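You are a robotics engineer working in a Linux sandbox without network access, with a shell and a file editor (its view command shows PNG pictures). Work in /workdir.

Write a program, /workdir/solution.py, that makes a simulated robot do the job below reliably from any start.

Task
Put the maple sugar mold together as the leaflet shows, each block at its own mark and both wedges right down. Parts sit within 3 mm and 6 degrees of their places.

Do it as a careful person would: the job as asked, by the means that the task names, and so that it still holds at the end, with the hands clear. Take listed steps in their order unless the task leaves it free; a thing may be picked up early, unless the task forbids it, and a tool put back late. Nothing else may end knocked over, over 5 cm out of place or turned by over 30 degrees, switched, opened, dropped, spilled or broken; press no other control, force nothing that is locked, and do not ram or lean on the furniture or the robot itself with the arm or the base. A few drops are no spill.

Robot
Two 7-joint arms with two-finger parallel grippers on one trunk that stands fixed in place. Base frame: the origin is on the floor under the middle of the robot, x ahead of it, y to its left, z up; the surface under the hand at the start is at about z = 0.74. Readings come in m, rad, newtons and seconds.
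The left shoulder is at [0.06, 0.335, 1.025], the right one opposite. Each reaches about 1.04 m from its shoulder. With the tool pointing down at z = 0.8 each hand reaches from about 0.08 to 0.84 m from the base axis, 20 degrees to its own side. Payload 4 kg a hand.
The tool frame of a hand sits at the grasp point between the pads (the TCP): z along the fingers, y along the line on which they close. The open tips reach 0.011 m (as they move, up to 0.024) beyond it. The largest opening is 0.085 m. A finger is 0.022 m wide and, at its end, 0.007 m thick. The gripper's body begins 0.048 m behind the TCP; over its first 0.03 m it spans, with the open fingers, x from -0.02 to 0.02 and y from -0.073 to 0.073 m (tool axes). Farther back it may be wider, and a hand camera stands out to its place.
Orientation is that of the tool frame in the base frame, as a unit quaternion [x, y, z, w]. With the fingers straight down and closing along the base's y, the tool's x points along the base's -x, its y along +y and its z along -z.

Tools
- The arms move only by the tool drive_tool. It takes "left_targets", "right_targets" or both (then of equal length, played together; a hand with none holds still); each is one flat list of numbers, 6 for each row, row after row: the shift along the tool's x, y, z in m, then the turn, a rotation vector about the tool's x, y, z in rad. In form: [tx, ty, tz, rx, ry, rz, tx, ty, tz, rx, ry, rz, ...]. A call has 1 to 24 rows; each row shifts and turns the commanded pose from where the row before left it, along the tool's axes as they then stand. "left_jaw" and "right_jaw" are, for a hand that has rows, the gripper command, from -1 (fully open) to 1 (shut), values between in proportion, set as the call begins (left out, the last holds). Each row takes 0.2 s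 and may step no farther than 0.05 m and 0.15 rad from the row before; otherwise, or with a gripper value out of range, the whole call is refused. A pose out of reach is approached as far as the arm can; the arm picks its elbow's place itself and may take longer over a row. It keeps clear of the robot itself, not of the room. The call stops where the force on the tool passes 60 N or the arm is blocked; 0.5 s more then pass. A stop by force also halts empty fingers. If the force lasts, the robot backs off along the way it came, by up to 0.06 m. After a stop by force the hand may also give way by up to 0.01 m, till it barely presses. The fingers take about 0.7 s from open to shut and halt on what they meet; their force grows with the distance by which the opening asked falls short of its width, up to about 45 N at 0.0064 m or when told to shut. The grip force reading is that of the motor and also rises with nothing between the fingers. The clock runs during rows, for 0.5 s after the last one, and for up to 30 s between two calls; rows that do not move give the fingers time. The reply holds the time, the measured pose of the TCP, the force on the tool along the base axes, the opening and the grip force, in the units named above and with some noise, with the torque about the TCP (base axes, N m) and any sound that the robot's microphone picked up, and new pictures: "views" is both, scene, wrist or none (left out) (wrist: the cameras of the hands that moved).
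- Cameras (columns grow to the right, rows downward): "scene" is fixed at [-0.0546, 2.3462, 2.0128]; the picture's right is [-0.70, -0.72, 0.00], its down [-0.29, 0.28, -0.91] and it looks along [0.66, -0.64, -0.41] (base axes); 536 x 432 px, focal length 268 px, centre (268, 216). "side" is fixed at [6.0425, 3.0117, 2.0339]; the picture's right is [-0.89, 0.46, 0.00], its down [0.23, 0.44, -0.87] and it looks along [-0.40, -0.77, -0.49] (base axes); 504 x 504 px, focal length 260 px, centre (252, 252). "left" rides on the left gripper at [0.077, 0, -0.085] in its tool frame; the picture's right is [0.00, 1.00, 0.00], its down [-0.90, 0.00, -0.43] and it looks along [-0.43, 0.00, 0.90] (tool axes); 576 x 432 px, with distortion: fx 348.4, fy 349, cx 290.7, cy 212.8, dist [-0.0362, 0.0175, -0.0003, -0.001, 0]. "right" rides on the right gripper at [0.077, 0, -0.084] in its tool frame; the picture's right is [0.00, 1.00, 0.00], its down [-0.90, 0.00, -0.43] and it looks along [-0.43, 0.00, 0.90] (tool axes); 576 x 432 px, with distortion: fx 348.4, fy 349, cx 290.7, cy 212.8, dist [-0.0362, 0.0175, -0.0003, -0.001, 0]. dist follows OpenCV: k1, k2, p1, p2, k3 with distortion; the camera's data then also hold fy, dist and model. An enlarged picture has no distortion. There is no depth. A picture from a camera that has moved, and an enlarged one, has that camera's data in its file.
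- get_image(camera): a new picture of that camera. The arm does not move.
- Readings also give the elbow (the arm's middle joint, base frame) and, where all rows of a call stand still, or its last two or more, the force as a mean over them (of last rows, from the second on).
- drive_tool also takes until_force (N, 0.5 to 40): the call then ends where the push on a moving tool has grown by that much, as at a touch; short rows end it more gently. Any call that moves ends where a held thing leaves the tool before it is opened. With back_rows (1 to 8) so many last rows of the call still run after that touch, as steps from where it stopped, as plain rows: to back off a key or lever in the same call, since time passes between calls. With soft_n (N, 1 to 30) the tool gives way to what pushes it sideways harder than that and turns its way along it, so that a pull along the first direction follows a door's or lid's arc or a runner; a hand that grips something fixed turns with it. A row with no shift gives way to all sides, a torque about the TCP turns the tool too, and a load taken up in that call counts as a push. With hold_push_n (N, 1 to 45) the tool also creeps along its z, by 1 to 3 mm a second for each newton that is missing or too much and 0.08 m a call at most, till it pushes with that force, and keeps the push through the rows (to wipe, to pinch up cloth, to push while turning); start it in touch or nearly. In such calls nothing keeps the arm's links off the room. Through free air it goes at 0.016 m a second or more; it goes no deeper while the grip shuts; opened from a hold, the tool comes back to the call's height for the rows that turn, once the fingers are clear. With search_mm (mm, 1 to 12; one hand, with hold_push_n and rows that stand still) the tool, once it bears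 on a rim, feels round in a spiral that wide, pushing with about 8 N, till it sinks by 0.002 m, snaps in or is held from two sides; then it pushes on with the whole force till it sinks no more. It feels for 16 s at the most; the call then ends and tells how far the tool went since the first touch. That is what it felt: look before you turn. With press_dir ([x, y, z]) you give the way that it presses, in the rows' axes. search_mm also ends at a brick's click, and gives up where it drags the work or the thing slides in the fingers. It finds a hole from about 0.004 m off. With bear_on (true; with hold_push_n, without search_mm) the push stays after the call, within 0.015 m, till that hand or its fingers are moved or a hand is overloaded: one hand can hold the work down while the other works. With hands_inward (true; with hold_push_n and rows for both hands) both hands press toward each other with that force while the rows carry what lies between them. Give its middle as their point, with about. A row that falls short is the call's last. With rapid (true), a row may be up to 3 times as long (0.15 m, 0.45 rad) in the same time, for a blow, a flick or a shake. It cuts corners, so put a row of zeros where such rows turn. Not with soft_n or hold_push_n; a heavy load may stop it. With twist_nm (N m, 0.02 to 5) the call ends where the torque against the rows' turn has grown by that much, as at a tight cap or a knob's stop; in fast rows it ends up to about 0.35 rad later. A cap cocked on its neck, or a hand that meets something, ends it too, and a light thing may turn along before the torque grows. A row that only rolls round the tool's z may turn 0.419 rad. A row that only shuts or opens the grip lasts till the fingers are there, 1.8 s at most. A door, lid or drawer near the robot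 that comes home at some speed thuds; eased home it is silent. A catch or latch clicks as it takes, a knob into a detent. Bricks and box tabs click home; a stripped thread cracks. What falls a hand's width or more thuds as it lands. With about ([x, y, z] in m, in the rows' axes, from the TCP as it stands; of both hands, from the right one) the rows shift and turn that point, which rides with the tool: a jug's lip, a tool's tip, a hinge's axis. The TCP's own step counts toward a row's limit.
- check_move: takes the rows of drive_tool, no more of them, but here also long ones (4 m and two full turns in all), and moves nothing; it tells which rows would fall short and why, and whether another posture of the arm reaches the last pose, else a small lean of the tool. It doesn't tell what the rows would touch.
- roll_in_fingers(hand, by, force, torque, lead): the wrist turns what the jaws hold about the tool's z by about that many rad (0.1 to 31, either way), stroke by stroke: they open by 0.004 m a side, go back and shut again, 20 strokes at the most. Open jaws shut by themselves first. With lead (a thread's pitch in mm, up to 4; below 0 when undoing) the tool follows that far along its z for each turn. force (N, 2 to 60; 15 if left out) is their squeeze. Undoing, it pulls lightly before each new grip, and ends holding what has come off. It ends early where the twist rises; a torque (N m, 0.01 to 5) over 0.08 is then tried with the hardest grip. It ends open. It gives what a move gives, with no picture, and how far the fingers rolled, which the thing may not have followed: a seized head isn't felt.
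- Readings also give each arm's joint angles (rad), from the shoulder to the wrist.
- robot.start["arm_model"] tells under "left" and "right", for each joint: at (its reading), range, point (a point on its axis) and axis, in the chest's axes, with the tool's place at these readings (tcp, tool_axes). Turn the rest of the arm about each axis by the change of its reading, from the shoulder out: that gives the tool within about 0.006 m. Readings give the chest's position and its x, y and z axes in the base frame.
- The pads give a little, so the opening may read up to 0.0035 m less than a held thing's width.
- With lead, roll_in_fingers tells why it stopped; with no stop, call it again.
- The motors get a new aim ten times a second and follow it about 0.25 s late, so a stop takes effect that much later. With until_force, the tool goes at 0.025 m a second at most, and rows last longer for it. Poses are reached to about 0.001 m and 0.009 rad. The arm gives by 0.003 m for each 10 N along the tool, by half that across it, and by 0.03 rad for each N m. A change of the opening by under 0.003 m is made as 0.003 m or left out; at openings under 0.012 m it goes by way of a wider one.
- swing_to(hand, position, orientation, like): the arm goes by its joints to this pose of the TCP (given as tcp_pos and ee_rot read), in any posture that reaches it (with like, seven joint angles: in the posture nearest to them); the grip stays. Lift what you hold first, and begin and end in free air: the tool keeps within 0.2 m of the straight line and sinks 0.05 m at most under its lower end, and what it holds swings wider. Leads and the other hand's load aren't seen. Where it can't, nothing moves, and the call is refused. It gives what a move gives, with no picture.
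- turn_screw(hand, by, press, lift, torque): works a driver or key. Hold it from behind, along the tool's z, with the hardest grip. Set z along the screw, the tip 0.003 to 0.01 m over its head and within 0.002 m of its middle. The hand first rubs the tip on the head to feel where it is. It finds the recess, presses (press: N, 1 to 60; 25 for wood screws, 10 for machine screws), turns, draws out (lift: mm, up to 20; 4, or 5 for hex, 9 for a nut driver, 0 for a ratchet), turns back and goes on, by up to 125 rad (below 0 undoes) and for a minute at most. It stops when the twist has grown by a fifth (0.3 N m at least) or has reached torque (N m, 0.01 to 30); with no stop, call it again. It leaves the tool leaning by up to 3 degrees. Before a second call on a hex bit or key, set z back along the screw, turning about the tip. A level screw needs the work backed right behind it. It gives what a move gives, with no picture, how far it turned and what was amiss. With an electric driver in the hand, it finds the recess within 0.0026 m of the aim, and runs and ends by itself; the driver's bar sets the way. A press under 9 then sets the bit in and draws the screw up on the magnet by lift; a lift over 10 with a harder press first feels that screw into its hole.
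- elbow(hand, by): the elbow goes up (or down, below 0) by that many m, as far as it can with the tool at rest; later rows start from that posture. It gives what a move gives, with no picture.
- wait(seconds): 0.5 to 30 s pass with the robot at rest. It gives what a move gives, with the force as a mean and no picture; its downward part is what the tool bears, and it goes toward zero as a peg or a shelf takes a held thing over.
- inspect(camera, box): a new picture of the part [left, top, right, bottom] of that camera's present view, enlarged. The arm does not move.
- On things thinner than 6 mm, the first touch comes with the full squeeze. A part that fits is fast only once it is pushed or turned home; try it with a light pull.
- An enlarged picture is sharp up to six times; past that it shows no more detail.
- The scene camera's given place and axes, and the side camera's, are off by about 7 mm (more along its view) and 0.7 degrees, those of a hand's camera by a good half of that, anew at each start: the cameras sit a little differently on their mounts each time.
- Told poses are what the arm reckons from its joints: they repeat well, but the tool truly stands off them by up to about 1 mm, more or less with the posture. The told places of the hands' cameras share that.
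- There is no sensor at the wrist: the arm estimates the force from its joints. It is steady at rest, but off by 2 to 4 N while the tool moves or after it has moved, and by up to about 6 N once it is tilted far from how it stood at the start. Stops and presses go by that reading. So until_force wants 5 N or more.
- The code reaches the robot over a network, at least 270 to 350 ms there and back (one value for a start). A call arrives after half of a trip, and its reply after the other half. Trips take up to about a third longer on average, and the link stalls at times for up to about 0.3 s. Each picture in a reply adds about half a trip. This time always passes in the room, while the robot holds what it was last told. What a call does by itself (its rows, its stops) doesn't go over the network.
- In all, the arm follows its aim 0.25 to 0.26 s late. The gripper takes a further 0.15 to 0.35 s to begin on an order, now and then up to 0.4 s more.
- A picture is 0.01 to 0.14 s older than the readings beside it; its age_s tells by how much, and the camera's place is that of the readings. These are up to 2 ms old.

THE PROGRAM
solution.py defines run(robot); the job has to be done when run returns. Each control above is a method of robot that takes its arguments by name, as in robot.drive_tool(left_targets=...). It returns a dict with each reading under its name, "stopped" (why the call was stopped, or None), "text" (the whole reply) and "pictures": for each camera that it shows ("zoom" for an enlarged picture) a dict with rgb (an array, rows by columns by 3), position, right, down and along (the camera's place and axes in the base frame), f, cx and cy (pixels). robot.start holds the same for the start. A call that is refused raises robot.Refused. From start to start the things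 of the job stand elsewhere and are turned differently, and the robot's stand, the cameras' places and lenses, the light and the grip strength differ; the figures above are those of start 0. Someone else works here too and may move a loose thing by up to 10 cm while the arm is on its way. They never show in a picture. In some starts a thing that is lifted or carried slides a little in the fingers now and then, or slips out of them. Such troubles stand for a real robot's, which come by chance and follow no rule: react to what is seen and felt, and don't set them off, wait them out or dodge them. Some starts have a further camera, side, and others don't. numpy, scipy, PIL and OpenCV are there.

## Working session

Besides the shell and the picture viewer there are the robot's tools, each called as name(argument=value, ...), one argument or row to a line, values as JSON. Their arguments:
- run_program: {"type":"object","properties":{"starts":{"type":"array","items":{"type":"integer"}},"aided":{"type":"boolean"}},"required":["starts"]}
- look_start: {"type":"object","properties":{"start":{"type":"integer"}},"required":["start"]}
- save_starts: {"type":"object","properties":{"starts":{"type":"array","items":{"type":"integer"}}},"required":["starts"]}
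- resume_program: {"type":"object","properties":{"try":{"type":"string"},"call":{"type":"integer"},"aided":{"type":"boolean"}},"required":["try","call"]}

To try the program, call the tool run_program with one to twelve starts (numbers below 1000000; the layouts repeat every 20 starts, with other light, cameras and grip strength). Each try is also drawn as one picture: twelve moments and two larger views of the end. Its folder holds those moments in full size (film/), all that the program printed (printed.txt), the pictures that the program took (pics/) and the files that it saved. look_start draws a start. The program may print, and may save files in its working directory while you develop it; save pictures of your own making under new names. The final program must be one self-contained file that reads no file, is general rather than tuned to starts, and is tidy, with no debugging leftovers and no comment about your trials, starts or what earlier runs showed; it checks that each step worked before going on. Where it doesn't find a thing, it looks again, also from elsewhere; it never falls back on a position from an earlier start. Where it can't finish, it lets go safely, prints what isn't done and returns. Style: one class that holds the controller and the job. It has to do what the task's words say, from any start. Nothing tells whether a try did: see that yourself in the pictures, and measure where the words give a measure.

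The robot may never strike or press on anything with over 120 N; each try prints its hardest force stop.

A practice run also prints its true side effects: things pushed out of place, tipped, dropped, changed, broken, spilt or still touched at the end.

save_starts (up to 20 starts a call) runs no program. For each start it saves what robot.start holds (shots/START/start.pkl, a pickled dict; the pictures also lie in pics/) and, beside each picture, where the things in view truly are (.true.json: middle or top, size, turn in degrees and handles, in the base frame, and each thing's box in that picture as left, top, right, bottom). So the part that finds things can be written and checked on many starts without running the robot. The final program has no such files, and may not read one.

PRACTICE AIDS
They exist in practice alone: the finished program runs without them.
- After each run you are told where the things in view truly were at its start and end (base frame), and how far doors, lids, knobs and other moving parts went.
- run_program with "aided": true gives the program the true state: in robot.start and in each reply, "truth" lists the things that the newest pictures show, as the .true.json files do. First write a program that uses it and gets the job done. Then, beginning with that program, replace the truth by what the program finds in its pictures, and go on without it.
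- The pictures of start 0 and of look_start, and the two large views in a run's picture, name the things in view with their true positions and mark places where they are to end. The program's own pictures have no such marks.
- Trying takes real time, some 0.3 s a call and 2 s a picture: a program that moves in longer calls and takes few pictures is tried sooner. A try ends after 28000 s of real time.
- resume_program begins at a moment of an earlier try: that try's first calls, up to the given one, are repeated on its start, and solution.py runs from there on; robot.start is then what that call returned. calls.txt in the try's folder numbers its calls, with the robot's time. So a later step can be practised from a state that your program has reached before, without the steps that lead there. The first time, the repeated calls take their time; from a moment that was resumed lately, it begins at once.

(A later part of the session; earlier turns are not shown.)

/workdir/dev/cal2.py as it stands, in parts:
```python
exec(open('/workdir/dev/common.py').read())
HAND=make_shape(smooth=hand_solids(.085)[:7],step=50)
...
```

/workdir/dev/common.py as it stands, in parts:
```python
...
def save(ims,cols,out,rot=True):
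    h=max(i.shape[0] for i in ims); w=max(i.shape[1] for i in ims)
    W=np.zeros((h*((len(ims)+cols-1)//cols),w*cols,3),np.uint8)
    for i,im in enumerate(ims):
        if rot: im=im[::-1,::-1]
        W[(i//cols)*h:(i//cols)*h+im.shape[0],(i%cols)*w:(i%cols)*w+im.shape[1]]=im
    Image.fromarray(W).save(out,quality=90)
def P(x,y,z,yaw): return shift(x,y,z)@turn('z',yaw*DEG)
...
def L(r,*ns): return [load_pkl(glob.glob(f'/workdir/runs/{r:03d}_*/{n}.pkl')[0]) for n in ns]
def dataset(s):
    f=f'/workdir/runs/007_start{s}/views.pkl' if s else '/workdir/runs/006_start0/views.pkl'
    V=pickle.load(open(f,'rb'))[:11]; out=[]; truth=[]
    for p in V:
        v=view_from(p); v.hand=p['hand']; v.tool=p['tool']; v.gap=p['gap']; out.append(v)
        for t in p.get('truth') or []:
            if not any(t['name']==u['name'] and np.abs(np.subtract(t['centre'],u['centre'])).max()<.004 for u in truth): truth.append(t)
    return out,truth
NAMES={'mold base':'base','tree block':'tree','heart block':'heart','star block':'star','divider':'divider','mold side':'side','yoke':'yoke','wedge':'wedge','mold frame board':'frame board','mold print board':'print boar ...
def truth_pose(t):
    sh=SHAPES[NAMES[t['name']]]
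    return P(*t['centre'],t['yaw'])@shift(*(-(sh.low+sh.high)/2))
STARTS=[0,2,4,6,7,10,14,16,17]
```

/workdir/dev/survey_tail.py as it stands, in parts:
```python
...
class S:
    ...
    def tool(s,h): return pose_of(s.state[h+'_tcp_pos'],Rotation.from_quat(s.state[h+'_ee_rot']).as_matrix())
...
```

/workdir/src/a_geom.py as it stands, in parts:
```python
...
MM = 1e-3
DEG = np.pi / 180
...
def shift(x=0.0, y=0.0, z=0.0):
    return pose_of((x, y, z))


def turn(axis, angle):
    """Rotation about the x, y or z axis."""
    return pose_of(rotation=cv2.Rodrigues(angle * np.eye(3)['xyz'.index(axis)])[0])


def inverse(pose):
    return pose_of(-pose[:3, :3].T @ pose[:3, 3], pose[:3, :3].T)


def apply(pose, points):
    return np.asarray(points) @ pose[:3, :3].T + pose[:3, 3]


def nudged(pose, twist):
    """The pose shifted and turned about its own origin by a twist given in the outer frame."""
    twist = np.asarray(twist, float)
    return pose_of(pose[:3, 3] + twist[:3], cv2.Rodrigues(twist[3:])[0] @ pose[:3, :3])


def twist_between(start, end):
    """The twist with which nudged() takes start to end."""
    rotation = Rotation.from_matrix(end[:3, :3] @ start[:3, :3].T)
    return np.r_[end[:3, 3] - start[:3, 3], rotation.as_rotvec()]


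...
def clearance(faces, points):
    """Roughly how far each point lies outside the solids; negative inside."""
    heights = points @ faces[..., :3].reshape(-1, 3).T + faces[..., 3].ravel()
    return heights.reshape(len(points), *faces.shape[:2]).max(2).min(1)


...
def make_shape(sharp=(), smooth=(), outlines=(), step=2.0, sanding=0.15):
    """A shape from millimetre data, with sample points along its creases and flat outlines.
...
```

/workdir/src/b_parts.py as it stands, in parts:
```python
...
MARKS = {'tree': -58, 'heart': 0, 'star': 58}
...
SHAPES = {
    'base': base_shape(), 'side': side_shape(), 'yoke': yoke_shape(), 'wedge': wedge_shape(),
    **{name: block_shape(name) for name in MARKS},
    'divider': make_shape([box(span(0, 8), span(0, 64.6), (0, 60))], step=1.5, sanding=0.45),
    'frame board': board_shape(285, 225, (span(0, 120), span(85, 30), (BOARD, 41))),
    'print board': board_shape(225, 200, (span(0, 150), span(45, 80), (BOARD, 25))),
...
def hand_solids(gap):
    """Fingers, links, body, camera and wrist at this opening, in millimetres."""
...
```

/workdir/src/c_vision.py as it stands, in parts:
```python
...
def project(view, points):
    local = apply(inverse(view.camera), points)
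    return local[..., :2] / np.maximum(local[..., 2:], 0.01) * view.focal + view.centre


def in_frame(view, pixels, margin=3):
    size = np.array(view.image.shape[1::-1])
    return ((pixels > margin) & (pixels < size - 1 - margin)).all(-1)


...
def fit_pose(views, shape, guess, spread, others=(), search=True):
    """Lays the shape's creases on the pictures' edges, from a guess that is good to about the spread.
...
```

View /workdir/pics/t.jpg

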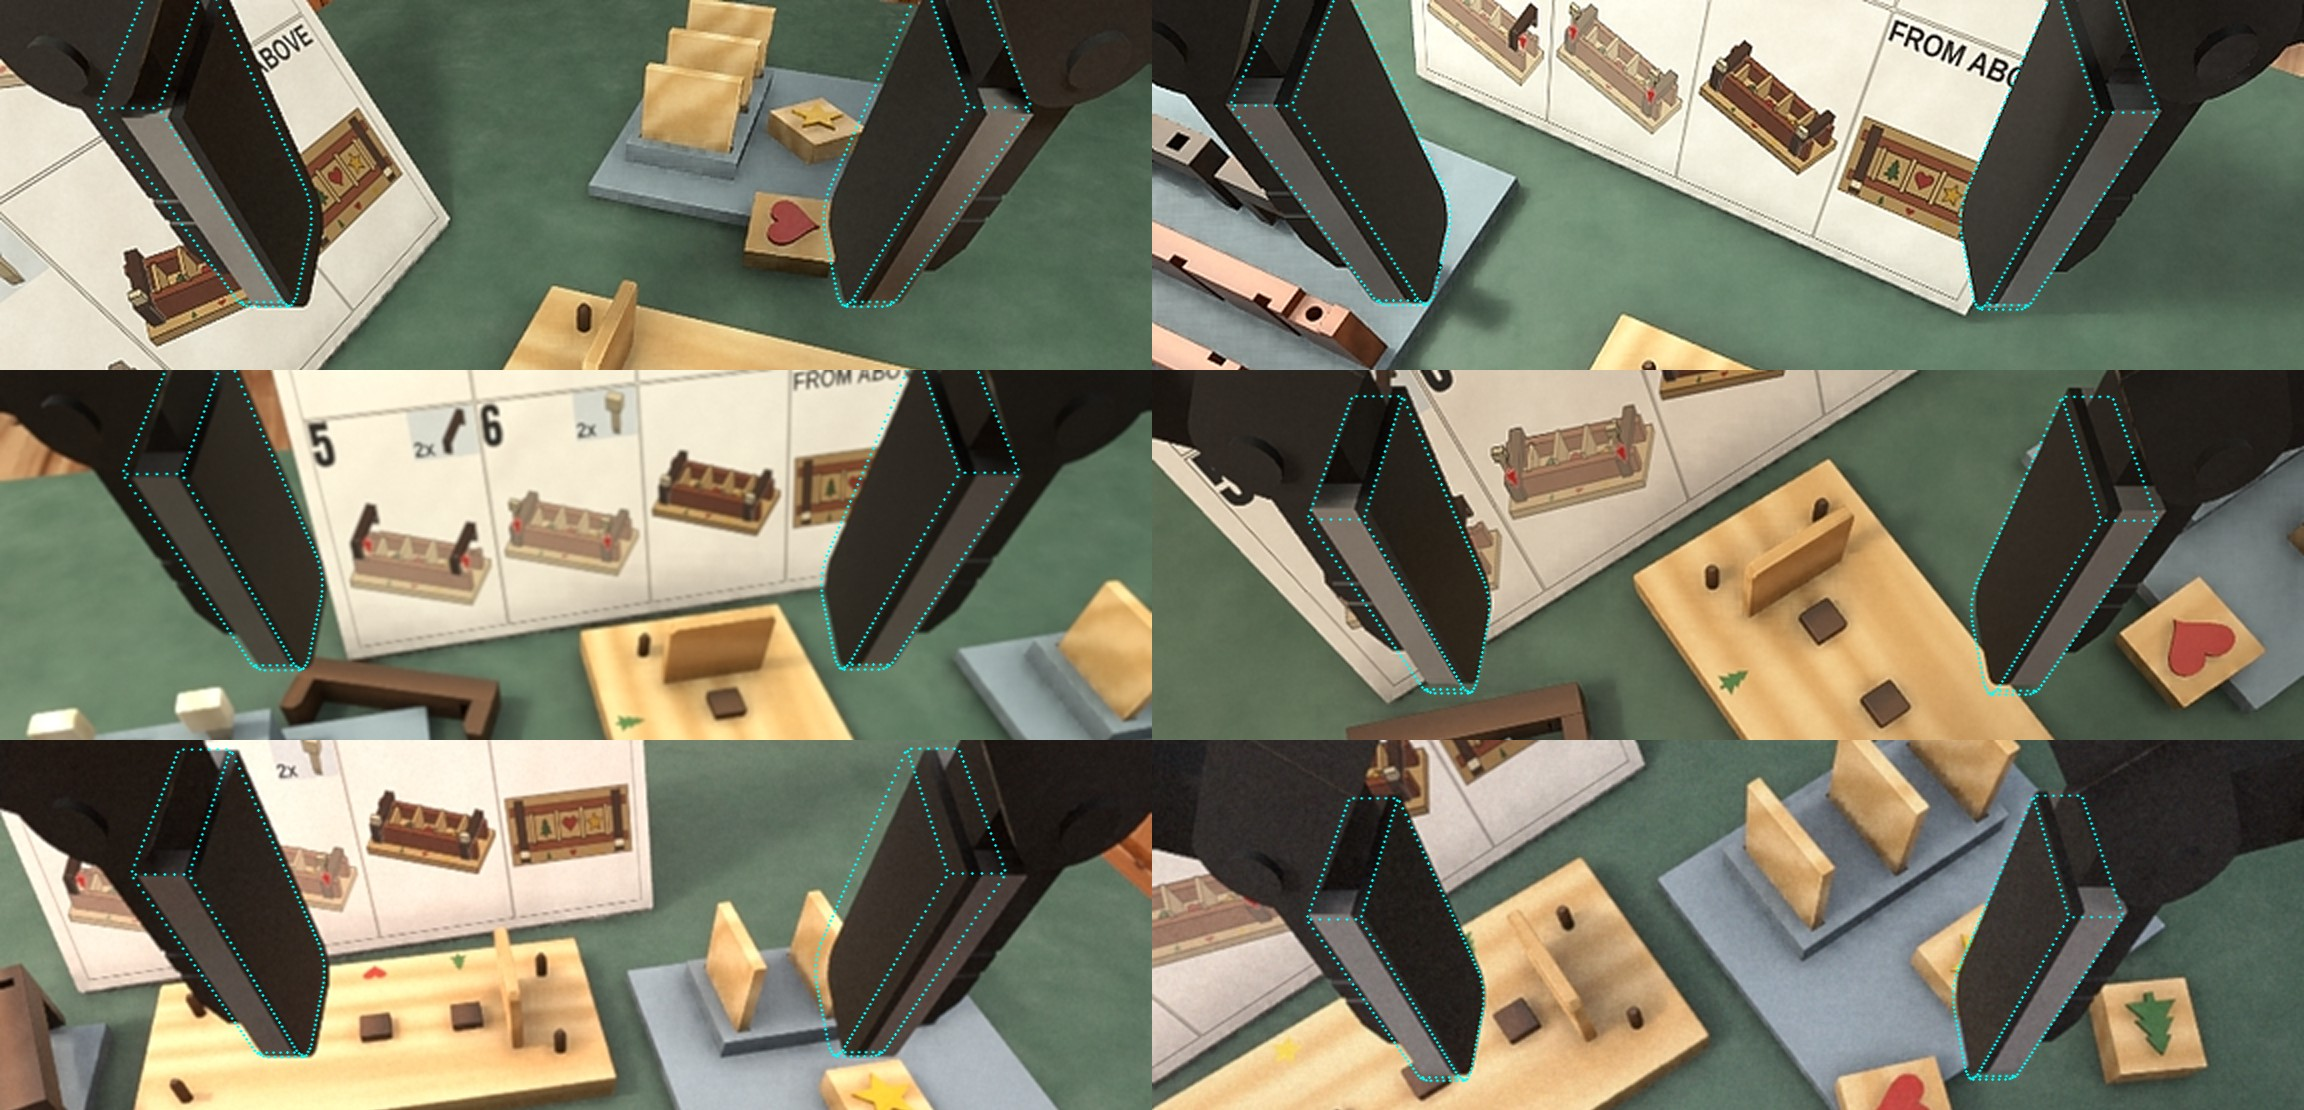

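```bash
cd /workdir; cat > dev/ref.py <<'E'
exec(open('/workdir/dev/common.py').read())
HAND=make_shape(smooth=hand_solids(.085)[:7],step=50)
k=np.array([1e3]*3+[1/DEG]*3)
out={}
for s in STARTS:
    V,T=dataset(s)
    t=[t for t in T if t['name']=='mold base'][0]; B0=truth_pose(t); B0[2,3]=.74
    fits=[]
    for v in V:
        v.hand_bodies=[(HAND,v.tool)]
        r=fit_pose([v],SHAPES['base'],B0,[.008]*3+[.015]*3)
        if r.support>.55 and r.count>150: fits.append((v,r))
    hands=['left','right']
    def res(x,raw=False):
        out=[]; B=nudged(B0,x[12:])
        for v,r in fits:
            i=hands.index(v.hand); C=v.tool@nudged(inverse(v.tool)@v.camera,x[6*i:6*i+6])
            e=twist_between(B,C@inverse(v.camera)@r.pose)
            cov=np.linalg.inv(r.information)*4+np.diag([.0005]*3+[.0012]*3)**2
            out.append(np.linalg.solve(np.linalg.cholesky(cov),e))
        return np.r_[np.ravel(out),x[:12]/np.tile([.005]*3+[.008]*3,2),x[15:17]/.001]
    x=least_squares(res,np.zeros(18),x_scale=.001).x
    for v in V:
        i=hands.index(v.hand); v.camera=v.tool@nudged(inverse(v.tool)@v.camera,x[6*i:6*i+6])
    B=[(NAMES[t['name']],truth_pose(t),t) for t in T if t['name'] in NAMES]
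    res=[]
    for i,(n,p,t) in enumerate(B):
        oth=[(SHAPES[m],q) for j,(m,q,_) in enumerate(B) if j!=i]
        c=[p]
        if t['tilt']>45: 
            sh=SHAPES[n]; m=(sh.low+sh.high)/2
            c=[P(*t['centre'],t['yaw']+a)@turn('y',b*DEG)@shift(*-m) for a in (0,90,180,270) for b in (90,-90)]
        r=max((fit_pose(V,SHAPES[n],q,[.003]*3+[.02+t['tilt']*DEG*.6*(t['tilt']<45)]*2+[.03],oth) for q in c),key=lambda r:r.support)
        res.append((n,r.pose,t)); 
        print(s,n,'%.2f'%r.support,twist_between(p,r.pose)*k,t['tilt'])
    out[s]=(V,res)
for V,_ in out.values():
    for v in V: del v.image, v.hand_bodies
pickle.dump(out,open('/workdir/dev/ref.pkl','wb'))
E
python dev/ref.py | awk '{print}' | head -130
```

```text
0 base 0.88 [-1.68  1.61 -1.52 -0.11  0.06  0.2 ] 0
0 tree 0.90 [-0.62  0.79 -3.65  0.03  0.25  0.3 ] 0
0 heart 0.88 [ -1.01  -1.66  -3.57 -15.74   0.56   0.05] 15
0 star 0.87 [-0.8   1.01 -3.51  0.06  0.39  0.56] 0
0 divider 0.88 [-0.95  1.09 -2.58 -0.23 -0.08  0.1 ] 0
0 divider 0.85 [-0.67  0.93 -2.83 -0.36 -0.13  0.18] 0
0 divider 0.84 [-0.88  1.71 -1.06  0.47 -0.14  0.35] 0
0 side 0.87 [-2.54  1.22 -1.82 -0.01  0.06  0.06] 0
0 yoke 0.86 [-2.2   2.03 -2.35 -0.34 -0.01 -0.25] 0
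0 wedge 0.87 [-2.22  2.2  -1.69 -0.13 -0.21  0.22] 0
0 side 0.85 [-2.54  1.22 -1.45  0.14  0.02  0.02] 0
0 yoke 0.84 [-2.34  2.03 -2.19 -0.14  0.01 -0.19] 0
0 wedge 0.88 [-2.1   2.19 -1.79 -0.23 -0.24 -0.17] 0
0 print board 0.87 [-0.52  1.16 -0.66 -0.11  0.14  0.1 ] 0
0 frame board 0.84 [-2.11  1.62 -0.05  0.17 -0.05 -0.03] 0
2 base 0.88 [-0.23  0.36  1.01 -0.2  -0.02  0.27] 0
2 tree 0.85 [-0.94 -0.31 -1.87  0.04  0.1   0.23] 0
2 heart 0.88 [ -0.51  -3.16  -1.22 -19.92   0.24  -0.22] 20
2 star 0.87 [-0.69 -0.42 -1.89 -0.11 -0.03  0.03] 0
2 divider 0.91 [-0.47 -0.51 -0.82 -0.31 -0.08  0.36] 0
2 divider 0.92 [-0.06 -0.84 -0.84 -0.5  -0.43  0.31] 0
2 divider 0.93 [-0.27 -0.66 -0.57 -0.48 -0.48  0.56] 0
2 side 0.85 [-0.89 -0.08 -0.09  0.13  0.02  0.07] 0
2 yoke 0.84 [-1.42 -1.23 -0.18 -4.06  3.27  0.06] 5
2 wedge 0.84 [-0.66 -0.06 -0.34 -0.06 -0.1  -0.15] 0
2 side 0.87 [-0.67 -0.11 -0.16  0.06 -0.21  0.08] 0
2 yoke 0.31 [ 23.79 -20.66  23.92   5.67 -97.36 -68.8 ] 90
2 wedge 0.83 [-0.43  0.07 -0.51 -0.   -0.23  0.02] 0
2 frame board 0.84 [-0.77  0.03  1.76  0.04 -0.06  0.04] 0
2 print board 0.86 [-0.56  0.03  1.51 -0.11  0.06 -0.01] 0
4 base 0.84 [-1.17  0.4   0.15  0.01 -0.17 -0.16] 0
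4 tree 0.81 [-0.1   0.07 -1.87 -0.06 -0.    0.41] 0
4 heart 0.85 [-0.49  0.26 -1.84 -0.05 -0.23 -0.43] 0
4 star 0.83 [-0.42  0.11 -1.87 -0.4   0.08  0.08] 0
4 divider 0.87 [-0.71  0.23 -0.81 -0.14 -0.2   0.38] 0
4 divider 0.87 [-0.21  0.19 -1.08 -0.2  -0.4   0.17] 0
4 divider 0.88 [-0.27  0.47 -0.95 -0.07 -0.    0.4 ] 0
4 side 0.93 [-0.8  -0.57 -0.3  -0.17  0.11 -0.52] 0
4 yoke 0.89 [ 0.96 -0.81 -2.11 -4.1  -3.55 -0.13] 5
4 wedge 0.90 [-0.57  0.06 -0.75  0.02 -0.06  0.21] 0
4 side 0.88 [-0.7   0.09 -0.39 -0.16 -0.17 -0.55] 0
4 yoke 0.88 [-0.66 -0.16 -0.6  -0.13  0.07 -0.11] 0
4 wedge 0.88 [-1.    0.45 -0.89  0.15 -0.04  0.02] 0
4 print board 0.81 [-0.45  0.35  1.29 -0.17  0.04  0.01] 0
4 frame board 0.79 [-0.24  0.14  0.78 -0.1  -0.02 -0.53] 0
6 base 0.81 [ 1.12  1.06  1.14 -0.01 -0.19  0.56] 0
6 tree 0.80 [ 1.22  0.11 -2.73 -0.31  0.35 -0.06] 0
6 heart 0.84 [ 1.08  0.74 -2.09  0.07  0.09  0.38] 0
6 star 0.88 [ 1.38  0.24 -2.35 -0.35 -0.06 -0.02] 0
6 divider 0.78 [ 1.54  0.17 -1.3  -0.42 -0.08  0.88] 0
6 divider 0.77 [ 1.29  0.63 -0.15  0.02 -0.3   0.86] 0
6 divider 0.78 [ 1.33  0.21 -0.43 -0.2  -0.32  0.75] 0
6 side 0.78 [ 1.39  0.87  0.3  -0.06 -0.05  0.1 ] 0
6 yoke 0.69 [ 2.07  1.14 -0.78 -0.44 -0.02 -0.34] 0
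6 wedge 0.77 [1.88 1.25 0.87 0.06 0.2  0.19] 0
6 side 0.81 [ 1.85  1.03  0.3  -0.05 -0.11  0.14] 0
6 yoke 0.69 [ 1.15  1.14 -0.13 -0.33 -0.05 -0.6 ] 0
6 wedge 0.81 [ 1.16  1.17 -0.84 -0.19 -0.01 -0.14] 0
6 print board 0.78 [ 1.26  1.14  1.63 -0.29 -0.18 -0.01] 0
6 frame board 0.74 [ 2.05  1.42  2.05 -0.15 -0.54 -0.09] 0
7 base 0.87 [-1.17  0.18  0.06 -0.01  0.05 -0.29] 0
7 tree 0.85 [-0.95 -0.14 -1.7  -0.04  0.02 -0.29] 0
7 heart 0.84 [  1.77  -0.07  -2.57   0.75 -15.03   0.99] 17
7 star 0.88 [  2.34   0.22  -2.44   1.21 -19.56   0.08] 21
7 divider 0.88 [-0.46 -0.03 -1.17 -0.43 -0.11  0.27] 0
7 divider 0.84 [-0.92  0.59 -0.79  0.02 -0.11  0.2 ] 0
7 divider 0.85 [-1.57  0.14 -0.67 -0.54  0.13  0.3 ] 0
7 side 0.82 [-1.33 -0.07 -0.34  0.15 -0.08  0.49] 0
7 yoke 0.88 [-1.73 -0.4  -0.84 -0.35 -0.52 -0.66] 0
7 wedge 0.89 [-0.89  0.13 -1.44  0.1  -0.37  0.55] 0
7 side 0.81 [-1.13 -0.65 -0.67  0.05 -0.27  0.48] 0
7 yoke 0.86 [-0.54 -0.1  -1.34 -0.32 -0.1   0.27] 0
7 wedge 0.86 [-0.7  -0.56 -1.29 -0.05 -0.25  0.05] 0
7 print board 0.85 [-0.71 -0.03  1.32 -0.06  0.12 -0.2 ] 0
7 frame board 0.86 [-1.26  0.1   0.79  0.1  -0.1   0.46] 0
10 base 0.85 [-0.65 -1.96  1.87 -0.18  0.06 -0.18] 0
10 tree 0.88 [ 0.83 -1.07 -0.36 -1.33 -8.28 -0.16] 9
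10 heart 0.85 [-0.75 -0.88  0.5  -0.5   0.44  0.12] 0
10 star 0.84 [-0.73 -1.43  0.07  0.15  0.27  0.48] 0
10 divider 0.92 [-0.76 -1.23  0.34 -0.15 -0.26  0.84] 0
10 divider 0.92 [-0.21 -1.19  0.28 -0.14 -0.32  0.76] 0
10 divider 0.89 [-0.37 -0.73  0.63 -0.2  -0.22  0.74] 0
10 side 0.81 [-0.63 -1.96  0.76  0.01 -0.01 -0.07] 0
10 yoke 0.82 [-0.69 -1.45 -0.51 -0.13 -0.2   0.28] 0
10 wedge 0.86 [-0.23 -1.14 -0.58 -0.02  0.   -0.02] 0
10 side 0.79 [-1.27 -1.43  0.21 -0.01  0.08  0.17] 0
10 yoke 0.87 [-0.16 -1.47 -0.17  0.12  0.11 -0.13] 0
10 wedge 0.88 [-1.   -0.54  0.08  0.17  0.05  0.3 ] 0
10 frame board 0.76 [-0.59 -1.7   1.86 -0.15 -0.09 -0.  ] 0
10 print board 0.84 [-0.46 -1.11  2.97 -0.02  0.16  0.4 ] 0
14 base 0.86 [-0.77  0.11  0.88  0.01  0.1  -0.37] 0
14 tree 0.82 [-0.8  -0.16 -0.69 -0.27  0.17  0.29] 0
14 heart 0.83 [-0.66 -0.62 -1.21 -0.11  0.12 -0.23] 0
14 star 0.83 [  2.21   0.28  -1.32   0.36 -15.5   -0.42] 17
14 divider 0.91 [-0.54 -0.07 -0.31 -0.34  0.05  0.56] 0
14 divider 0.89 [-0.63 -0.22 -0.62 -0.44 -0.36  0.52] 0
14 divider 0.92 [-0.89  0.12 -0.55 -0.19  0.03  0.6 ] 0
14 side 0.87 [-0.7  -1.05  1.37  0.05 -0.11  0.54] 0
14 yoke 0.87 [-1.04 -1.08  0.13  0.12  0.55 -0.14] 0
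14 wedge 0.86 [-1.29 -0.96  0.64  0.48  0.15  0.37] 0
14 side 0.85 [-0.96 -0.94  1.02  0.   -0.2   0.53] 0
14 yoke 0.88 [-0.63 -0.47  0.48 -0.06 -0.29  0.42] 0
14 wedge 0.85 [-1.13 -0.8   0.91 -0.08 -0.3   0.24] 0
14 frame board 0.79 [-0.23 -0.98  2.07  0.1   0.2   0.5 ] 0
14 print board 0.82 [-0.63 -0.53  1.44 -0.09 -0.03  0.35] 0
16 base 0.89 [ 0.82 -0.08  0.31  0.02 -0.12  0.32] 0
16 tree 0.81 [ 1.3  -0.14 -2.68 -0.39 -0.35 -0.06] 0
16 heart 0.83 [ 1.06  0.   -2.4  -0.09  0.27 -0.15] 0
16 star 0.88 [  3.63  -0.42  -3.57   0.24 -14.01  -0.38] 15
16 divider 0.85 [ 0.77  0.11 -1.28  0.15 -0.01  0.23] 0
16 divider 0.87 [ 1.19 -0.02 -0.88 -0.17 -0.31  0.38] 0
16 divider 0.88 [ 1.17 -0.09 -1.07 -0.15 -0.17  0.42] 0
16 side 0.84 [ 1.31  0.14 -0.84 -0.05  0.13 -0.07] 0
16 yoke 0.91 [ 2.37 -1.38 -1.86 -5.56 -1.36 -0.34] 5
16 wedge 0.85 [ 0.98  0.43 -0.89  0.42  0.35  0.18] 0
16 side 0.88 [ 1.46  0.11 -0.95 -0.08  0.08 -0.08] 0
16 yoke 0.86 [ 1.23  2.51 -1.03  5.02 -0.64 -0.49] 5
16 wedge 0.86 [ 0.93  0.03 -0.62  0.04  0.31  0.01] 0
16 frame board 0.81 [ 1.45  0.03  0.92 -0.11 -0.15 -0.08] 0
16 print board 0.80 [ 1.09 -0.05  0.91 -0.23  0.07  0.03] 0
17 base 0.82 [-1.09 -0.1   1.63 -0.03  0.03 -0.19] 0
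17 tree 0.79 [-0.62  0.33  0.41 -0.43 -0.19  0.06] 0
17 heart 0.86 [-0.67 -0.33 -0.26 -0.45  0.05 -0.12] 0
17 star 0.86 [-0.74 -0.32 -0.06 -0.61  0.15 -0.26] 0
17 divider 0.86 [-0.71  0.2   1.06 -0.12 -0.01  0.38] 0
17 divider 0.86 [-0.21 -0.05  0.98 -0.26 -0.41  0.31] 0
17 divider 0.88 [-0.81  0.1   1.31 -0.47 -0.16  0.43] 0
17 side 0.84 [-1.27 -0.27  0.27 -0.03 -0.04  0.35] 0
17 yoke 0.92 [-3.81 -0.54  0.08 -1.32  5.46  0.35] 5
17 wedge 0.88 [-1.2   0.22  0.    0.13  0.05 -0.32] 0
```

```bash
cd /workdir; cat >> dev/common.py <<'E'
def reference():
    R=pickle.load(open('/workdir/dev/ref.pkl','rb'))
    H=make_shape(smooth=hand_solids(.085)[:7],step=50)
    for V,_ in R.values():
        for v in V: v.image=cv2.GaussianBlur(v.rgb.astype(np.float32),(0,0),0.7); v.hand_bodies=[(H,v.tool)]
    return R
E
cat > dev/col.py <<'E'
exec(open('/workdir/dev/common.py').read())
R=reference()
cls={'base':1,'tree':1,'heart':1,'star':1,'divider':1,'side':2,'yoke':3,'wedge':4,'frame board':5,'print board':5}
D={i:[] for i in range(8)}
for s,(V,B) in R.items():
    row=[]
    for v in V:
        lab=np.zeros(v.rgb.shape[:2],np.uint8)
        for n,p,t in sorted(B,key=lambda b:('board' not in b[0],-np.linalg.norm(b[1][:3,3]-v.camera[:3,3]))):
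            for so in SHAPES[n].solids:
                u=project(v,apply(p,so)); cv2.fillConvexPoly(lab,cv2.convexHull(np.clip(u,-2e3,2e3).astype(np.int32)),cls[n] if t['tilt']<45 else 9)
        for so in v.hand_bodies[0][0].solids:
            u=project(v,apply(v.tool,so)); cv2.fillConvexPoly(lab,cv2.convexHull(np.clip(u,-2e4,2e4).astype(np.int32)),6)
        im=v.image+4; L=np.log(im)
        green=(L[...,1]-L[...,0]>.08)&(L[...,1]-L[...,2]>.08)&(im[...,1]>35)
        tab=np.median(L[green],0); row.append(np.exp(tab).round())
        N=L-tab
        F=np.stack([N[...,0]-N[...,1],N[...,1]-N[...,2],N.mean(2)],-1)
        for i in range(7):
            m=cv2.erode((lab==i).astype(np.uint8),np.ones((5,5)))>0
            if m.any(): x=F[m]; D[i].append(x[np.random.randint(len(x),size=min(len(x),300))])
    print(s,' '.join('%s%d,%d,%d'%(v.hand[0],*r) for v,r in zip(V,row)))
im=np.full((2,7,300,300,3),255,np.uint8)
for i in range(7):
    x=np.vstack(D[i]); print(i,np.percentile(x,[2,10,50,90,98],axis=0).T.round(2).tolist())
    for k,(a,rng) in enumerate(((1,(-.75,1.25)),(2,(-2,2)))):
        h=np.histogram2d(x[:,a],x[:,0],300,[rng,(-.5,1.5)])[0]; g=(255-np.clip(np.log1p(h)*90,0,255))[::-1].astype(np.uint8)
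        c=np.ascontiguousarray(np.dstack([g]*3))
        for t in np.arange(-.5,1.6,.25): cv2.line(c,(int((t+.5)*150),0),(int((t+.5)*150),300),(255,0,0) if t==0 else (200,200,255))
        for t in np.arange(rng[0],rng[1],.25 if k==0 else .5): y=int(300-(t-rng[0])/(rng[1]-rng[0])*300); cv2.line(c,(0,y),(300,y),(255,0,0) if t==0 else (200,200,255))
        cv2.putText(c,['rest','wood','side','yoke','wedge','board','hand'][i],(5,15),0,.5,(0,0,0)); im[k,i]=c
save(list(im.reshape(14,300,300,3)),7,'/workdir/pics/t.jpg',rot=False)
E
python dev/col.py
```

```text
0 r85,109,91 l97,120,98 l93,115,93 l109,134,109 l90,112,91 l115,141,115 r105,130,108 r104,130,108 r81,105,87 r93,117,96 r79,101,84
2 l121,146,117 r91,107,85 r90,106,85 r85,101,81 r78,93,75 r72,85,69 l106,129,105 l110,132,108 l104,125,102 l107,127,103
4 l107,124,104 r107,127,113 r95,114,100 r97,118,103 r79,97,86 r92,111,99 l118,136,116 l116,134,114 l105,121,103 l113,128,108
6 l117,144,124 r114,139,120 r97,122,105 r104,130,112 r82,102,88 r91,112,98 l99,123,106 l109,134,116 l93,116,100 l103,127,109
7 l117,137,112 r87,101,82 r81,97,77 r73,85,67 r62,71,57 r71,84,68 l99,119,97 l93,110,90 l93,110,90 l99,116,95
10 l127,145,111 r95,119,101 r92,115,99 r85,108,91 r77,99,86 r77,100,86 l104,121,94 l101,116,90 l103,119,92 l113,126,96
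14 l72,89,72 r75,92,77 r79,98,81 r79,98,81 r68,86,72 r76,94,80 l71,90,74 l71,89,73 l69,86,71 l74,91,74
16 l97,132,114 r105,134,112 r96,124,103 r98,127,106 r90,119,101 r89,116,100 l91,128,115 l94,130,117 l89,123,111 l98,133,116
17 l106,128,102 r109,129,105 r102,123,100 r101,121,98 r90,109,88 r91,110,90 l102,126,101 l110,133,108 l102,123,100 l110,133,107
0 [[-0.04, -0.02, 0.01, 0.25, 0.68], [-0.12, -0.05, -0.0, 0.02, 0.34], [-0.67, -0.2, 0.01, 0.3, 0.76]]
1 [[0.23, 0.31, 0.39, 0.45, 0.6], [0.0, 0.12, 0.19, 0.27, 0.39], [-0.3, 0.06, 0.54, 0.7, 0.8]]
2 [[0.38, 0.47, 0.62, 0.79, 0.95], [-0.1, -0.04, 0.08, 0.29, 0.41], [-1.48, -0.87, -0.17, 0.45, 0.59]]
3 [[0.26, 0.32, 0.42, 0.49, 0.59], [-0.12, -0.07, 0.02, 0.15, 0.26], [-1.61, -1.18, -0.26, 0.16, 0.42]]
4 [[0.08, 0.12, 0.23, 0.29, 0.32], [-0.24, -0.19, -0.06, 0.02, 0.06], [-0.41, -0.18, 0.3, 0.8, 0.89]]
5 [[0.07, 0.09, 0.12, 0.14, 0.16], [-0.24, -0.21, -0.19, -0.17, -0.15], [-0.46, 0.02, 0.38, 0.54, 0.6]]
6 [[-0.01, 0.15, 0.29, 0.42, 0.67], [-0.17, -0.13, -0.04, 0.08, 0.33], [-1.73, -1.41, -0.9, 0.21, 0.75]]
```

View /workdir/pics/t.jpg

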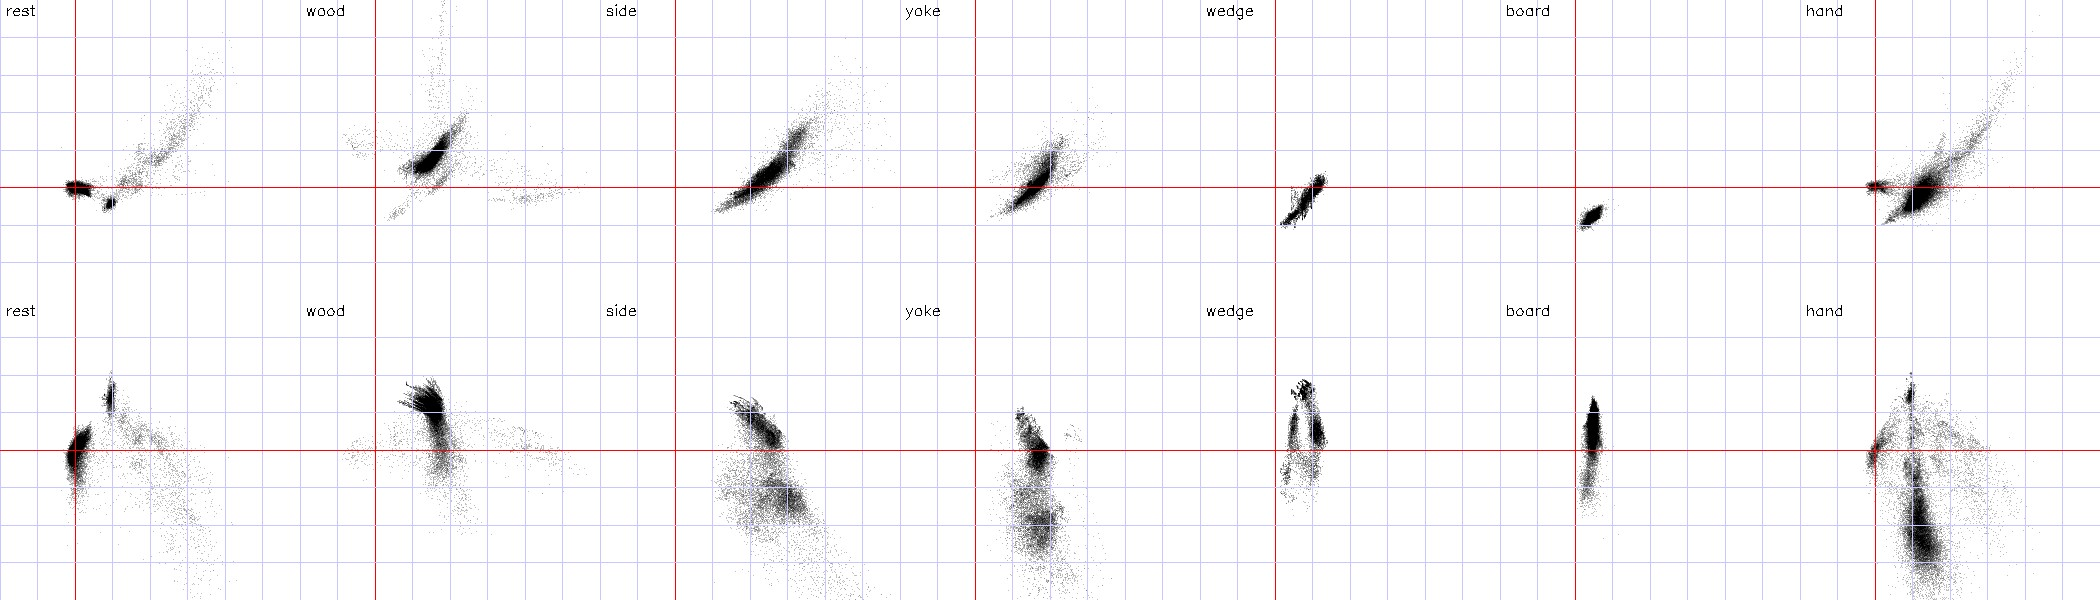

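```bash
cd /workdir; cat >> dev/col.py <<'E'
def show(n,x):
    for _ in range(6):
        m=x.mean(0);C=np.cov(x.T);d=np.einsum('ni,ij,nj->n',x-m,np.linalg.inv(C),x-m); x=x[d<11]
    sd=np.sqrt(np.diag(C)); print(n,m.round(2),sd.round(3),(C/np.outer(sd,sd))[[0,0,1],[1,2,2]].round(2))
A={i:np.vstack(D[i]) for i in range(7)}
r=A[0]; show('table',r[r[:,0]<.13]); show('paper',r[(r[:,0]>.17)&(r[:,0]<.3)&(r[:,2]>.3)&(r[:,1]<-.04)])
w=A[1]; show('wood',w[(w[:,0]>.2)&(w[:,0]<.6)&(w[:,1]>.07)&(w[:,1]<.5)]); show('heart',w[w[:,0]>.7]); show('star',w[(w[:,1]>.5)&(w[:,0]<.55)]); show('tree',w[w[:,0]<.05])
show('side',A[2]);show('yoke',A[3]);w=A[4];show('wedge',w[w[:,0]>.17]);show('board',A[5])
E
python dev/col.py | tail -10
```

```text
table [ 0.01 -0.    0.01] [0.03 0.01 0.09] [-0.4   0.61 -0.08]
paper [ 0.24 -0.11  0.71] [0.01 0.01 0.1 ] [ 0.39  0.29 -0.17]
wood [0.38 0.19 0.56] [0.04 0.05 0.13] [ 0.81 -0.44 -0.5 ]
heart [ 1.03 -0.02  0.06] [0.15 0.08 0.17] [-0.17 -0.67 -0.2 ]
star [0.42 0.84 0.35] [0.05 0.24 0.14] [ 0.39 -0.48 -0.61]
tree [-0.11  0.29 -0.04] [0.07 0.05 0.09] [-0.13  0.24 -0.38]
side [ 0.62  0.09 -0.16] [0.11 0.11 0.5 ] [ 0.92 -0.57 -0.43]
yoke [ 0.41  0.02 -0.37] [0.06 0.07 0.5 ] [ 0.88 -0.19 -0.27]
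wedge [ 0.25 -0.04  0.41] [0.04 0.06 0.3 ] [ 0.82 -0.75 -0.66]
board [ 0.12 -0.19  0.37] [0.01 0.01 0.15] [0.44 0.15 0.01]
```

```bash
cd /workdir; cat > src/d_search.py <<'E'


# ---------------------------------------------------------------- finding things by colour and bulk

# Colours relative to the green table: log(red / green), log(green / blue), log(brightness).
# Each entry is the mean, the spread, and how the first two go together.
COLOURS = {
    'table': ((0.01, 0.0, -0.1), (0.04, 0.025, 0.4), 0.0),
    'board': ((0.12, -0.19, 0.2), (0.025, 0.025, 0.4), 0.4),
    'paper': ((0.24, -0.11, 0.65), (0.02, 0.018, 0.2), 0.3),
    'wood': ((0.40, 0.21, 0.42), (0.06, 0.07, 0.28), 0.7),
    'side': ((0.62, 0.09, -0.16), (0.12, 0.12, 0.5), 0.88),
    'yoke': ((0.41, 0.02, -0.45), (0.06, 0.07, 0.5), 0.8),
    'wedge': ((0.24, -0.04, 0.55), (0.05, 0.06, 0.3), 0.75),
    'tree': ((-0.11, 0.29, -0.04), (0.08, 0.07, 0.3), 0.0),
    'heart': ((1.03, -0.02, 0.06), (0.17, 0.08, 0.3), 0.0),
    'star': ((0.42, 0.84, 0.35), (0.07, 0.26, 0.3), 0.3),
}
PAINT = {'base': ['wood'], 'divider': ['wood'], 'frame board': ['board'], 'print board': ['board'],
         'leaflet': ['paper'], **{kind: [kind] for kind in ('side', 'yoke', 'wedge')},
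         **{kind: ['wood', kind] for kind in MARKS}}
CELL = np.array([0.004, 0.004, 0.006])


def colour_shares(image):
    """For each colour class, how likely each pixel is to show it."""
    light = np.log(image + 4)
    green = (light[..., 1] - light[..., [0, 2]].max(2) > 0.08) & (image[..., 1] > 30)
    light -= np.median(light[green], 0) if green.any() else 0
    tone = np.dstack([light[..., 0] - light[..., 1], light[..., 1] - light[..., 2], light.mean(2)])
    odds = {}
    for name, (mean, spread, bond) in COLOURS.items():
        u, v, w = np.moveaxis((tone - np.float32(mean)) / np.float32(spread), 2, 0)
        distance = (u * u - 2 * bond * u * v + v * v) / (1 - bond ** 2) + w * w
        odds[name] = (1 + distance / 8) ** -6 * float(np.prod(spread) * np.sqrt(1 - bond ** 2)) ** -0.5
    total = sum(odds.values()) + 0.02
    return {name: value / total for name, value in odds.items()}


def hand_mask(view):
    mask = np.zeros(view.image.shape[:2], np.uint8)
    for shape, pose in view.hand_bodies:
        for solid in shape.solids:
            outline = cv2.convexHull(np.clip(project(view, apply(pose, solid)), -1e4, 1e4).astype(np.int32))
            cv2.fillConvexPoly(mask, outline, 1)
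    return cv2.dilate(mask, np.ones((9, 9))) > 0


def colour_space(views, low, high):
    """A grid of cells between two corners, and the pixel on which each cell falls in each view."""
    cells = np.stack(np.meshgrid(*map(np.arange, low, high, CELL), indexing='ij'), -1).astype(np.float32)
    sights = []
    for view in views:
        pixels = project(view, cells.reshape(-1, 3))
        seen = np.flatnonzero(in_frame(view, pixels))
        flat = np.rint(pixels[seen]).astype(np.int32) @ np.int32([1, view.image.shape[1]])
        free = ~hand_mask(view).ravel()[flat]
        sights.append((colour_shares(view.image), seen[free].astype(np.int32), flat[free]))
    return Record(low=np.array(low), size=cells.shape[:3], sights=sights)


def evidence_for(space, kind):
    """How well the views agree that each cell has this kind's colour."""
    total, count = np.zeros((2, np.prod(space.size)), np.float32)
    for shares, seen, flat in space.sights:
        total[seen] += np.log(0.15 + 0.85 * sum(shares[name] for name in PAINT[kind])).ravel()[flat]
        count[seen] += 1
    return np.exp((total - 0.3) / (count + 0.2)).reshape(space.size)


def likely_poses(space, kind, resting, others, most):
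    """Poses at which the kind, resting this way up, fills cells of its colour and leaves those around it free."""
    shape, rng = SHAPES[kind], np.random.default_rng(0)
    evidence = evidence_for(space, kind)
    corners = apply(resting, shape.corners)
    low, high = corners.min(0), corners.max(0)
    low_top = np.minimum(high + 0.012, [1, 1, low[2] + 0.07])
    points = rng.uniform(low - [0.012, 0.012, 0], low_top, (8000, 3))
    gaps = clearance(shape.faces, apply(inverse(resting), points))
    inner, shell = points[gaps < -MM][:90], points[(gaps > 0.003) & (gaps < 0.012)][:90]
    anchor = inner[np.linalg.norm(inner - inner.mean(0), axis=1).argmin()]
    offsets = np.vstack([inner, shell]) - anchor
    weights = np.r_[np.full(len(inner), 1 / len(inner)), np.full(len(shell), -0.7 / len(shell))]
    radius = np.linalg.norm(offsets[:, :2], axis=1).max()

    def score(trials):
        cos, sin = np.cos(trials[:, 3:]), np.sin(trials[:, 3:])
        turned = cos * offsets[:, 0] - sin * offsets[:, 1], sin * offsets[:, 0] + cos * offsets[:, 1], offsets[:, 2]
        index = [np.clip((trials[:, [axis]] + turned[axis] - space.low[axis]) / CELL[axis] + 0.5,
                         0, space.size[axis] - 1).astype(np.int32) for axis in range(3)]
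        return evidence[tuple(index)] @ weights

    anchors = space.low + np.argwhere(evidence > 0.45) * CELL
    lift = anchors[:, 2] - (anchor[2] - low[2]) - space.low[2]
    anchors = rng.permutation(anchors[(lift > -0.006) & (lift < space.headroom)])[:6000]
    for other, pose in others:
        anchors = anchors[clearance(other.faces, apply(inverse(pose), anchors)) > 0.002]
    if not len(anchors):
        return []
    trials = np.c_[anchors[rng.integers(len(anchors), size=40000)], rng.uniform(-np.pi, np.pi, 40000)]
    trials = trials[np.argsort(-np.concatenate([score(batch) for batch in np.split(trials, 10)]))[:4000]]
    found = []
    while len(trials) and len(found) < 2 * most:
        best = trials[0]
        near = np.linalg.norm(trials[:, :2] - best[:2], axis=1) < 0.012 + 0.15 * radius
        trials = trials[~(near & (np.cos(trials[:, 3] - best[3]) > 0.85))]
        for step in (0.008, 0.005, 0.003, 0.002):
            around = np.vstack([best, best + rng.normal(size=(120, 4)) * step * [1, 1, 0.4, 1 / radius]])
            best = around[score(around).argmax()]
        if not any(np.linalg.norm(best[:2] - known[:2]) < 0.01 and np.cos(best[3] - known[3]) > 0.95
                   for _, known in found):
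            found.append((score(best[None])[0], best))
    found.sort(key=lambda entry: -entry[0])
    return [(value, shift(*best[:3]) @ turn('z', best[3]) @ shift(*-anchor) @ resting) for value, best in found[:most]]
E
sed -i 's/\[a-c\]/[a-d]/' dev/common.py
cat > dev/det1.py <<'E'
exec(open('/workdir/dev/common.py').read())
import time
R=reference()
for s in map(int,sys.argv[1:]):
    V,B=R[s]; t0=time.time()
    sp=colour_space(V,(.2,-.62,.742),(.95,.62,.83)); sp.headroom=.02
    print('space',time.time()-t0)
    known=[]
    for kind in ['base','leaflet','frame board','print board','side','divider','tree','heart','star','yoke','wedge']:
        t0=time.time(); C=likely_poses(sp,kind,np.eye(4),known,6); dt=time.time()-t0
        txt=[]
        for sc,p in C:
            tr=[q for n,q,_ in B if n==kind]
            if tr:
                e=min((twist_between(q,p) for q in tr),key=lambda e:np.linalg.norm(e[:3]))
                txt.append('%.2f(%d,%d,%d|%d)'%(sc,*(e[:3]*1e3),e[5]/DEG))
            else: txt.append('%.2f(%d,%d,%d|%d)'%(sc,*(p[:3,3]*1e3),np.arctan2(p[1,0],p[0,0])/DEG))
        print(s,kind,'%.1fs'%dt,' '.join(txt))
        known+=[(SHAPES[kind],q) for n,q,_ in B if n==kind and 'board' not in n]
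    save([cv2.resize(np.dstack([(evidence_for(sp,k)[:,:,z]*255).astype(np.uint8) for k in ks]),None,fx=2,fy=2) for ks in (('side','base','frame board'),('yoke','wedge','leaflet')) for z in (1,4,8)],3,'/workdir/pics/t.jpg')
E
python dev/det1.py 2 6
```

```text
space 1.1461431980133057
2 base 0.3s 0.49(3,-24,9|-165) 0.48(4,15,9|3) 0.45(-53,-16,2|-170) 0.45(-79,-8,7|174) 0.44(53,5,14|3) 0.43(-8,45,13|22)
2 leaflet 0.3s 0.38(916,62,744|18) 0.38(893,19,739|35) 0.37(857,-59,767|67) 0.37(914,-45,746|-88) 0.36(937,12,750|-139) 0.35(868,-141,763|110)
2 frame board 0.3s 0.40(17,25,20|-95) 0.39(9,-45,14|69) 0.38(8,-7,-4|-70) 0.37(20,0,-2|178) 0.37(-19,12,22|-28) 0.37(-34,5,21|19)
2 print board 0.3s 0.43(-2,577,16|9) 0.42(70,558,16|-115) 0.42(74,590,14|-125) 0.42(13,638,-6|-9) 0.42(23,701,0|-48) 0.42(76,600,16|-136)
2 side 0.3s 0.68(-2,-3,-6|0) 0.67(-1,-3,8|0) 0.66(-2,-15,1|179) 0.65(1,0,-4|-179) 0.64(-2,14,3|0) 0.63(-1,21,4|-179)
2 divider 0.3s 0.63(0,0,4|178) 0.61(4,-2,2|-2) 0.56(0,1,5|-178) 0.55(0,0,3|179) 0.52(2,-6,-3|-1) 0.51(3,-6,-8|-1)
2 tree 0.3s 0.58(228,392,3|-173) 0.55(0,0,-1|174) 0.54(-1,-1,0|-1) 0.54(214,308,9|103) 0.54(-12,313,0|-1) 0.53(219,396,3|-117)
2 heart 0.3s 0.61(0,1,8|-174) 0.59(4,3,6|-88) 0.59(0,4,7|0) 0.57(0,2,3|90) 0.55(184,206,11|-78) 0.55(-53,127,1|84)
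2 star 0.3s 0.60(0,0,2|-5) 0.59(195,328,4|87) 0.58(-1,0,0|-88) 0.58(0,1,1|176) 0.57(1,0,1|92) 0.57(185,246,9|4)
2 yoke 0.3s 0.61(0,1,0|0) 0.59(0,0,0|-177) 0.58(7,8,-3|1) 0.56(-15,17,-25|13) 0.53(-15,19,-25|-118) 0.49(-14,-16,5|2)
2 wedge 0.2s 0.59(1,2,0|8) 0.59(0,0,3|-155) 0.58(1,-1,-2|167) 0.57(-3,0,7|-86) 0.56(0,2,0|30) 0.55(1,0,-4|124)
space 1.1893675327301025
6 base 0.3s 0.46(10,-21,6|3) 0.43(0,0,15|-178) 0.42(35,39,11|-168) 0.42(-71,-34,7|-2) 0.41(31,-53,8|21) 0.40(-96,-36,3|-3)
6 leaflet 0.3s 0.33(845,92,744|-110) 0.32(851,40,741|-109) 0.31(940,-129,754|-3) 0.30(903,-83,734|133) 0.29(895,-135,761|-3) 0.29(902,-11,735|45)
6 frame board 0.3s 0.39(7,-606,11|94) 0.37(-105,-603,-7|-80) 0.37(-76,-589,12|-94) 0.37(-74,-638,0|99) 0.36(-135,-634,19|5) 0.35(-33,-624,1|107)
6 print board 0.3s 0.42(-51,22,5|77) 0.41(53,18,1|-167) 0.40(-57,0,-3|20) 0.40(-48,-115,3|80) 0.39(-24,-7,15|-124) 0.39(39,-48,15|149)
6 side 0.3s 0.59(1,-4,-6|0) 0.53(0,-11,-10|179) 0.53(-3,-5,-2|179) 0.52(1,27,-1|0) 0.51(1,17,-8|179) 0.50(6,0,-7|0)
6 divider 0.3s 0.64(-1,0,4|3) 0.63(2,0,5|-178) 0.60(0,2,9|-178) 0.60(2,-1,7|1) 0.59(3,-1,5|178) 0.58(0,-1,5|2)
6 tree 0.3s 0.61(1,1,7|2) 0.60(0,1,7|-178) 0.57(0,1,9|95) 0.57(1,-2,6|-88) 0.55(-21,322,8|96) 0.54(3,237,17|-164)
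6 heart 0.3s 0.64(-3,1,3|176) 0.64(1,0,7|-7) 0.58(0,-2,4|-88) 0.55(-52,123,1|-179) 0.55(-1,4,8|110) 0.54(-76,207,4|86)
6 star 0.3s 0.67(0,-1,1|4) 0.65(0,0,4|93) 0.63(-1,2,5|-89) 0.63(1,-1,3|177) 0.62(-4,3,10|72) 0.56(-87,211,3|-70)
6 yoke 0.3s 0.55(0,-1,7|-179) 0.52(2,4,0|-177) 0.49(-5,-2,14|3) 0.48(8,69,-2|-175) 0.47(-2,-2,5|0) 0.47(-2,40,11|-179)
6 wedge 0.3s 0.51(0,0,2|-160) 0.49(1,1,-5|167) 0.49(13,3,-13|-85) 0.48(0,1,0|57) 0.48(0,0,2|17) 0.47(-1,0,0|15)
```

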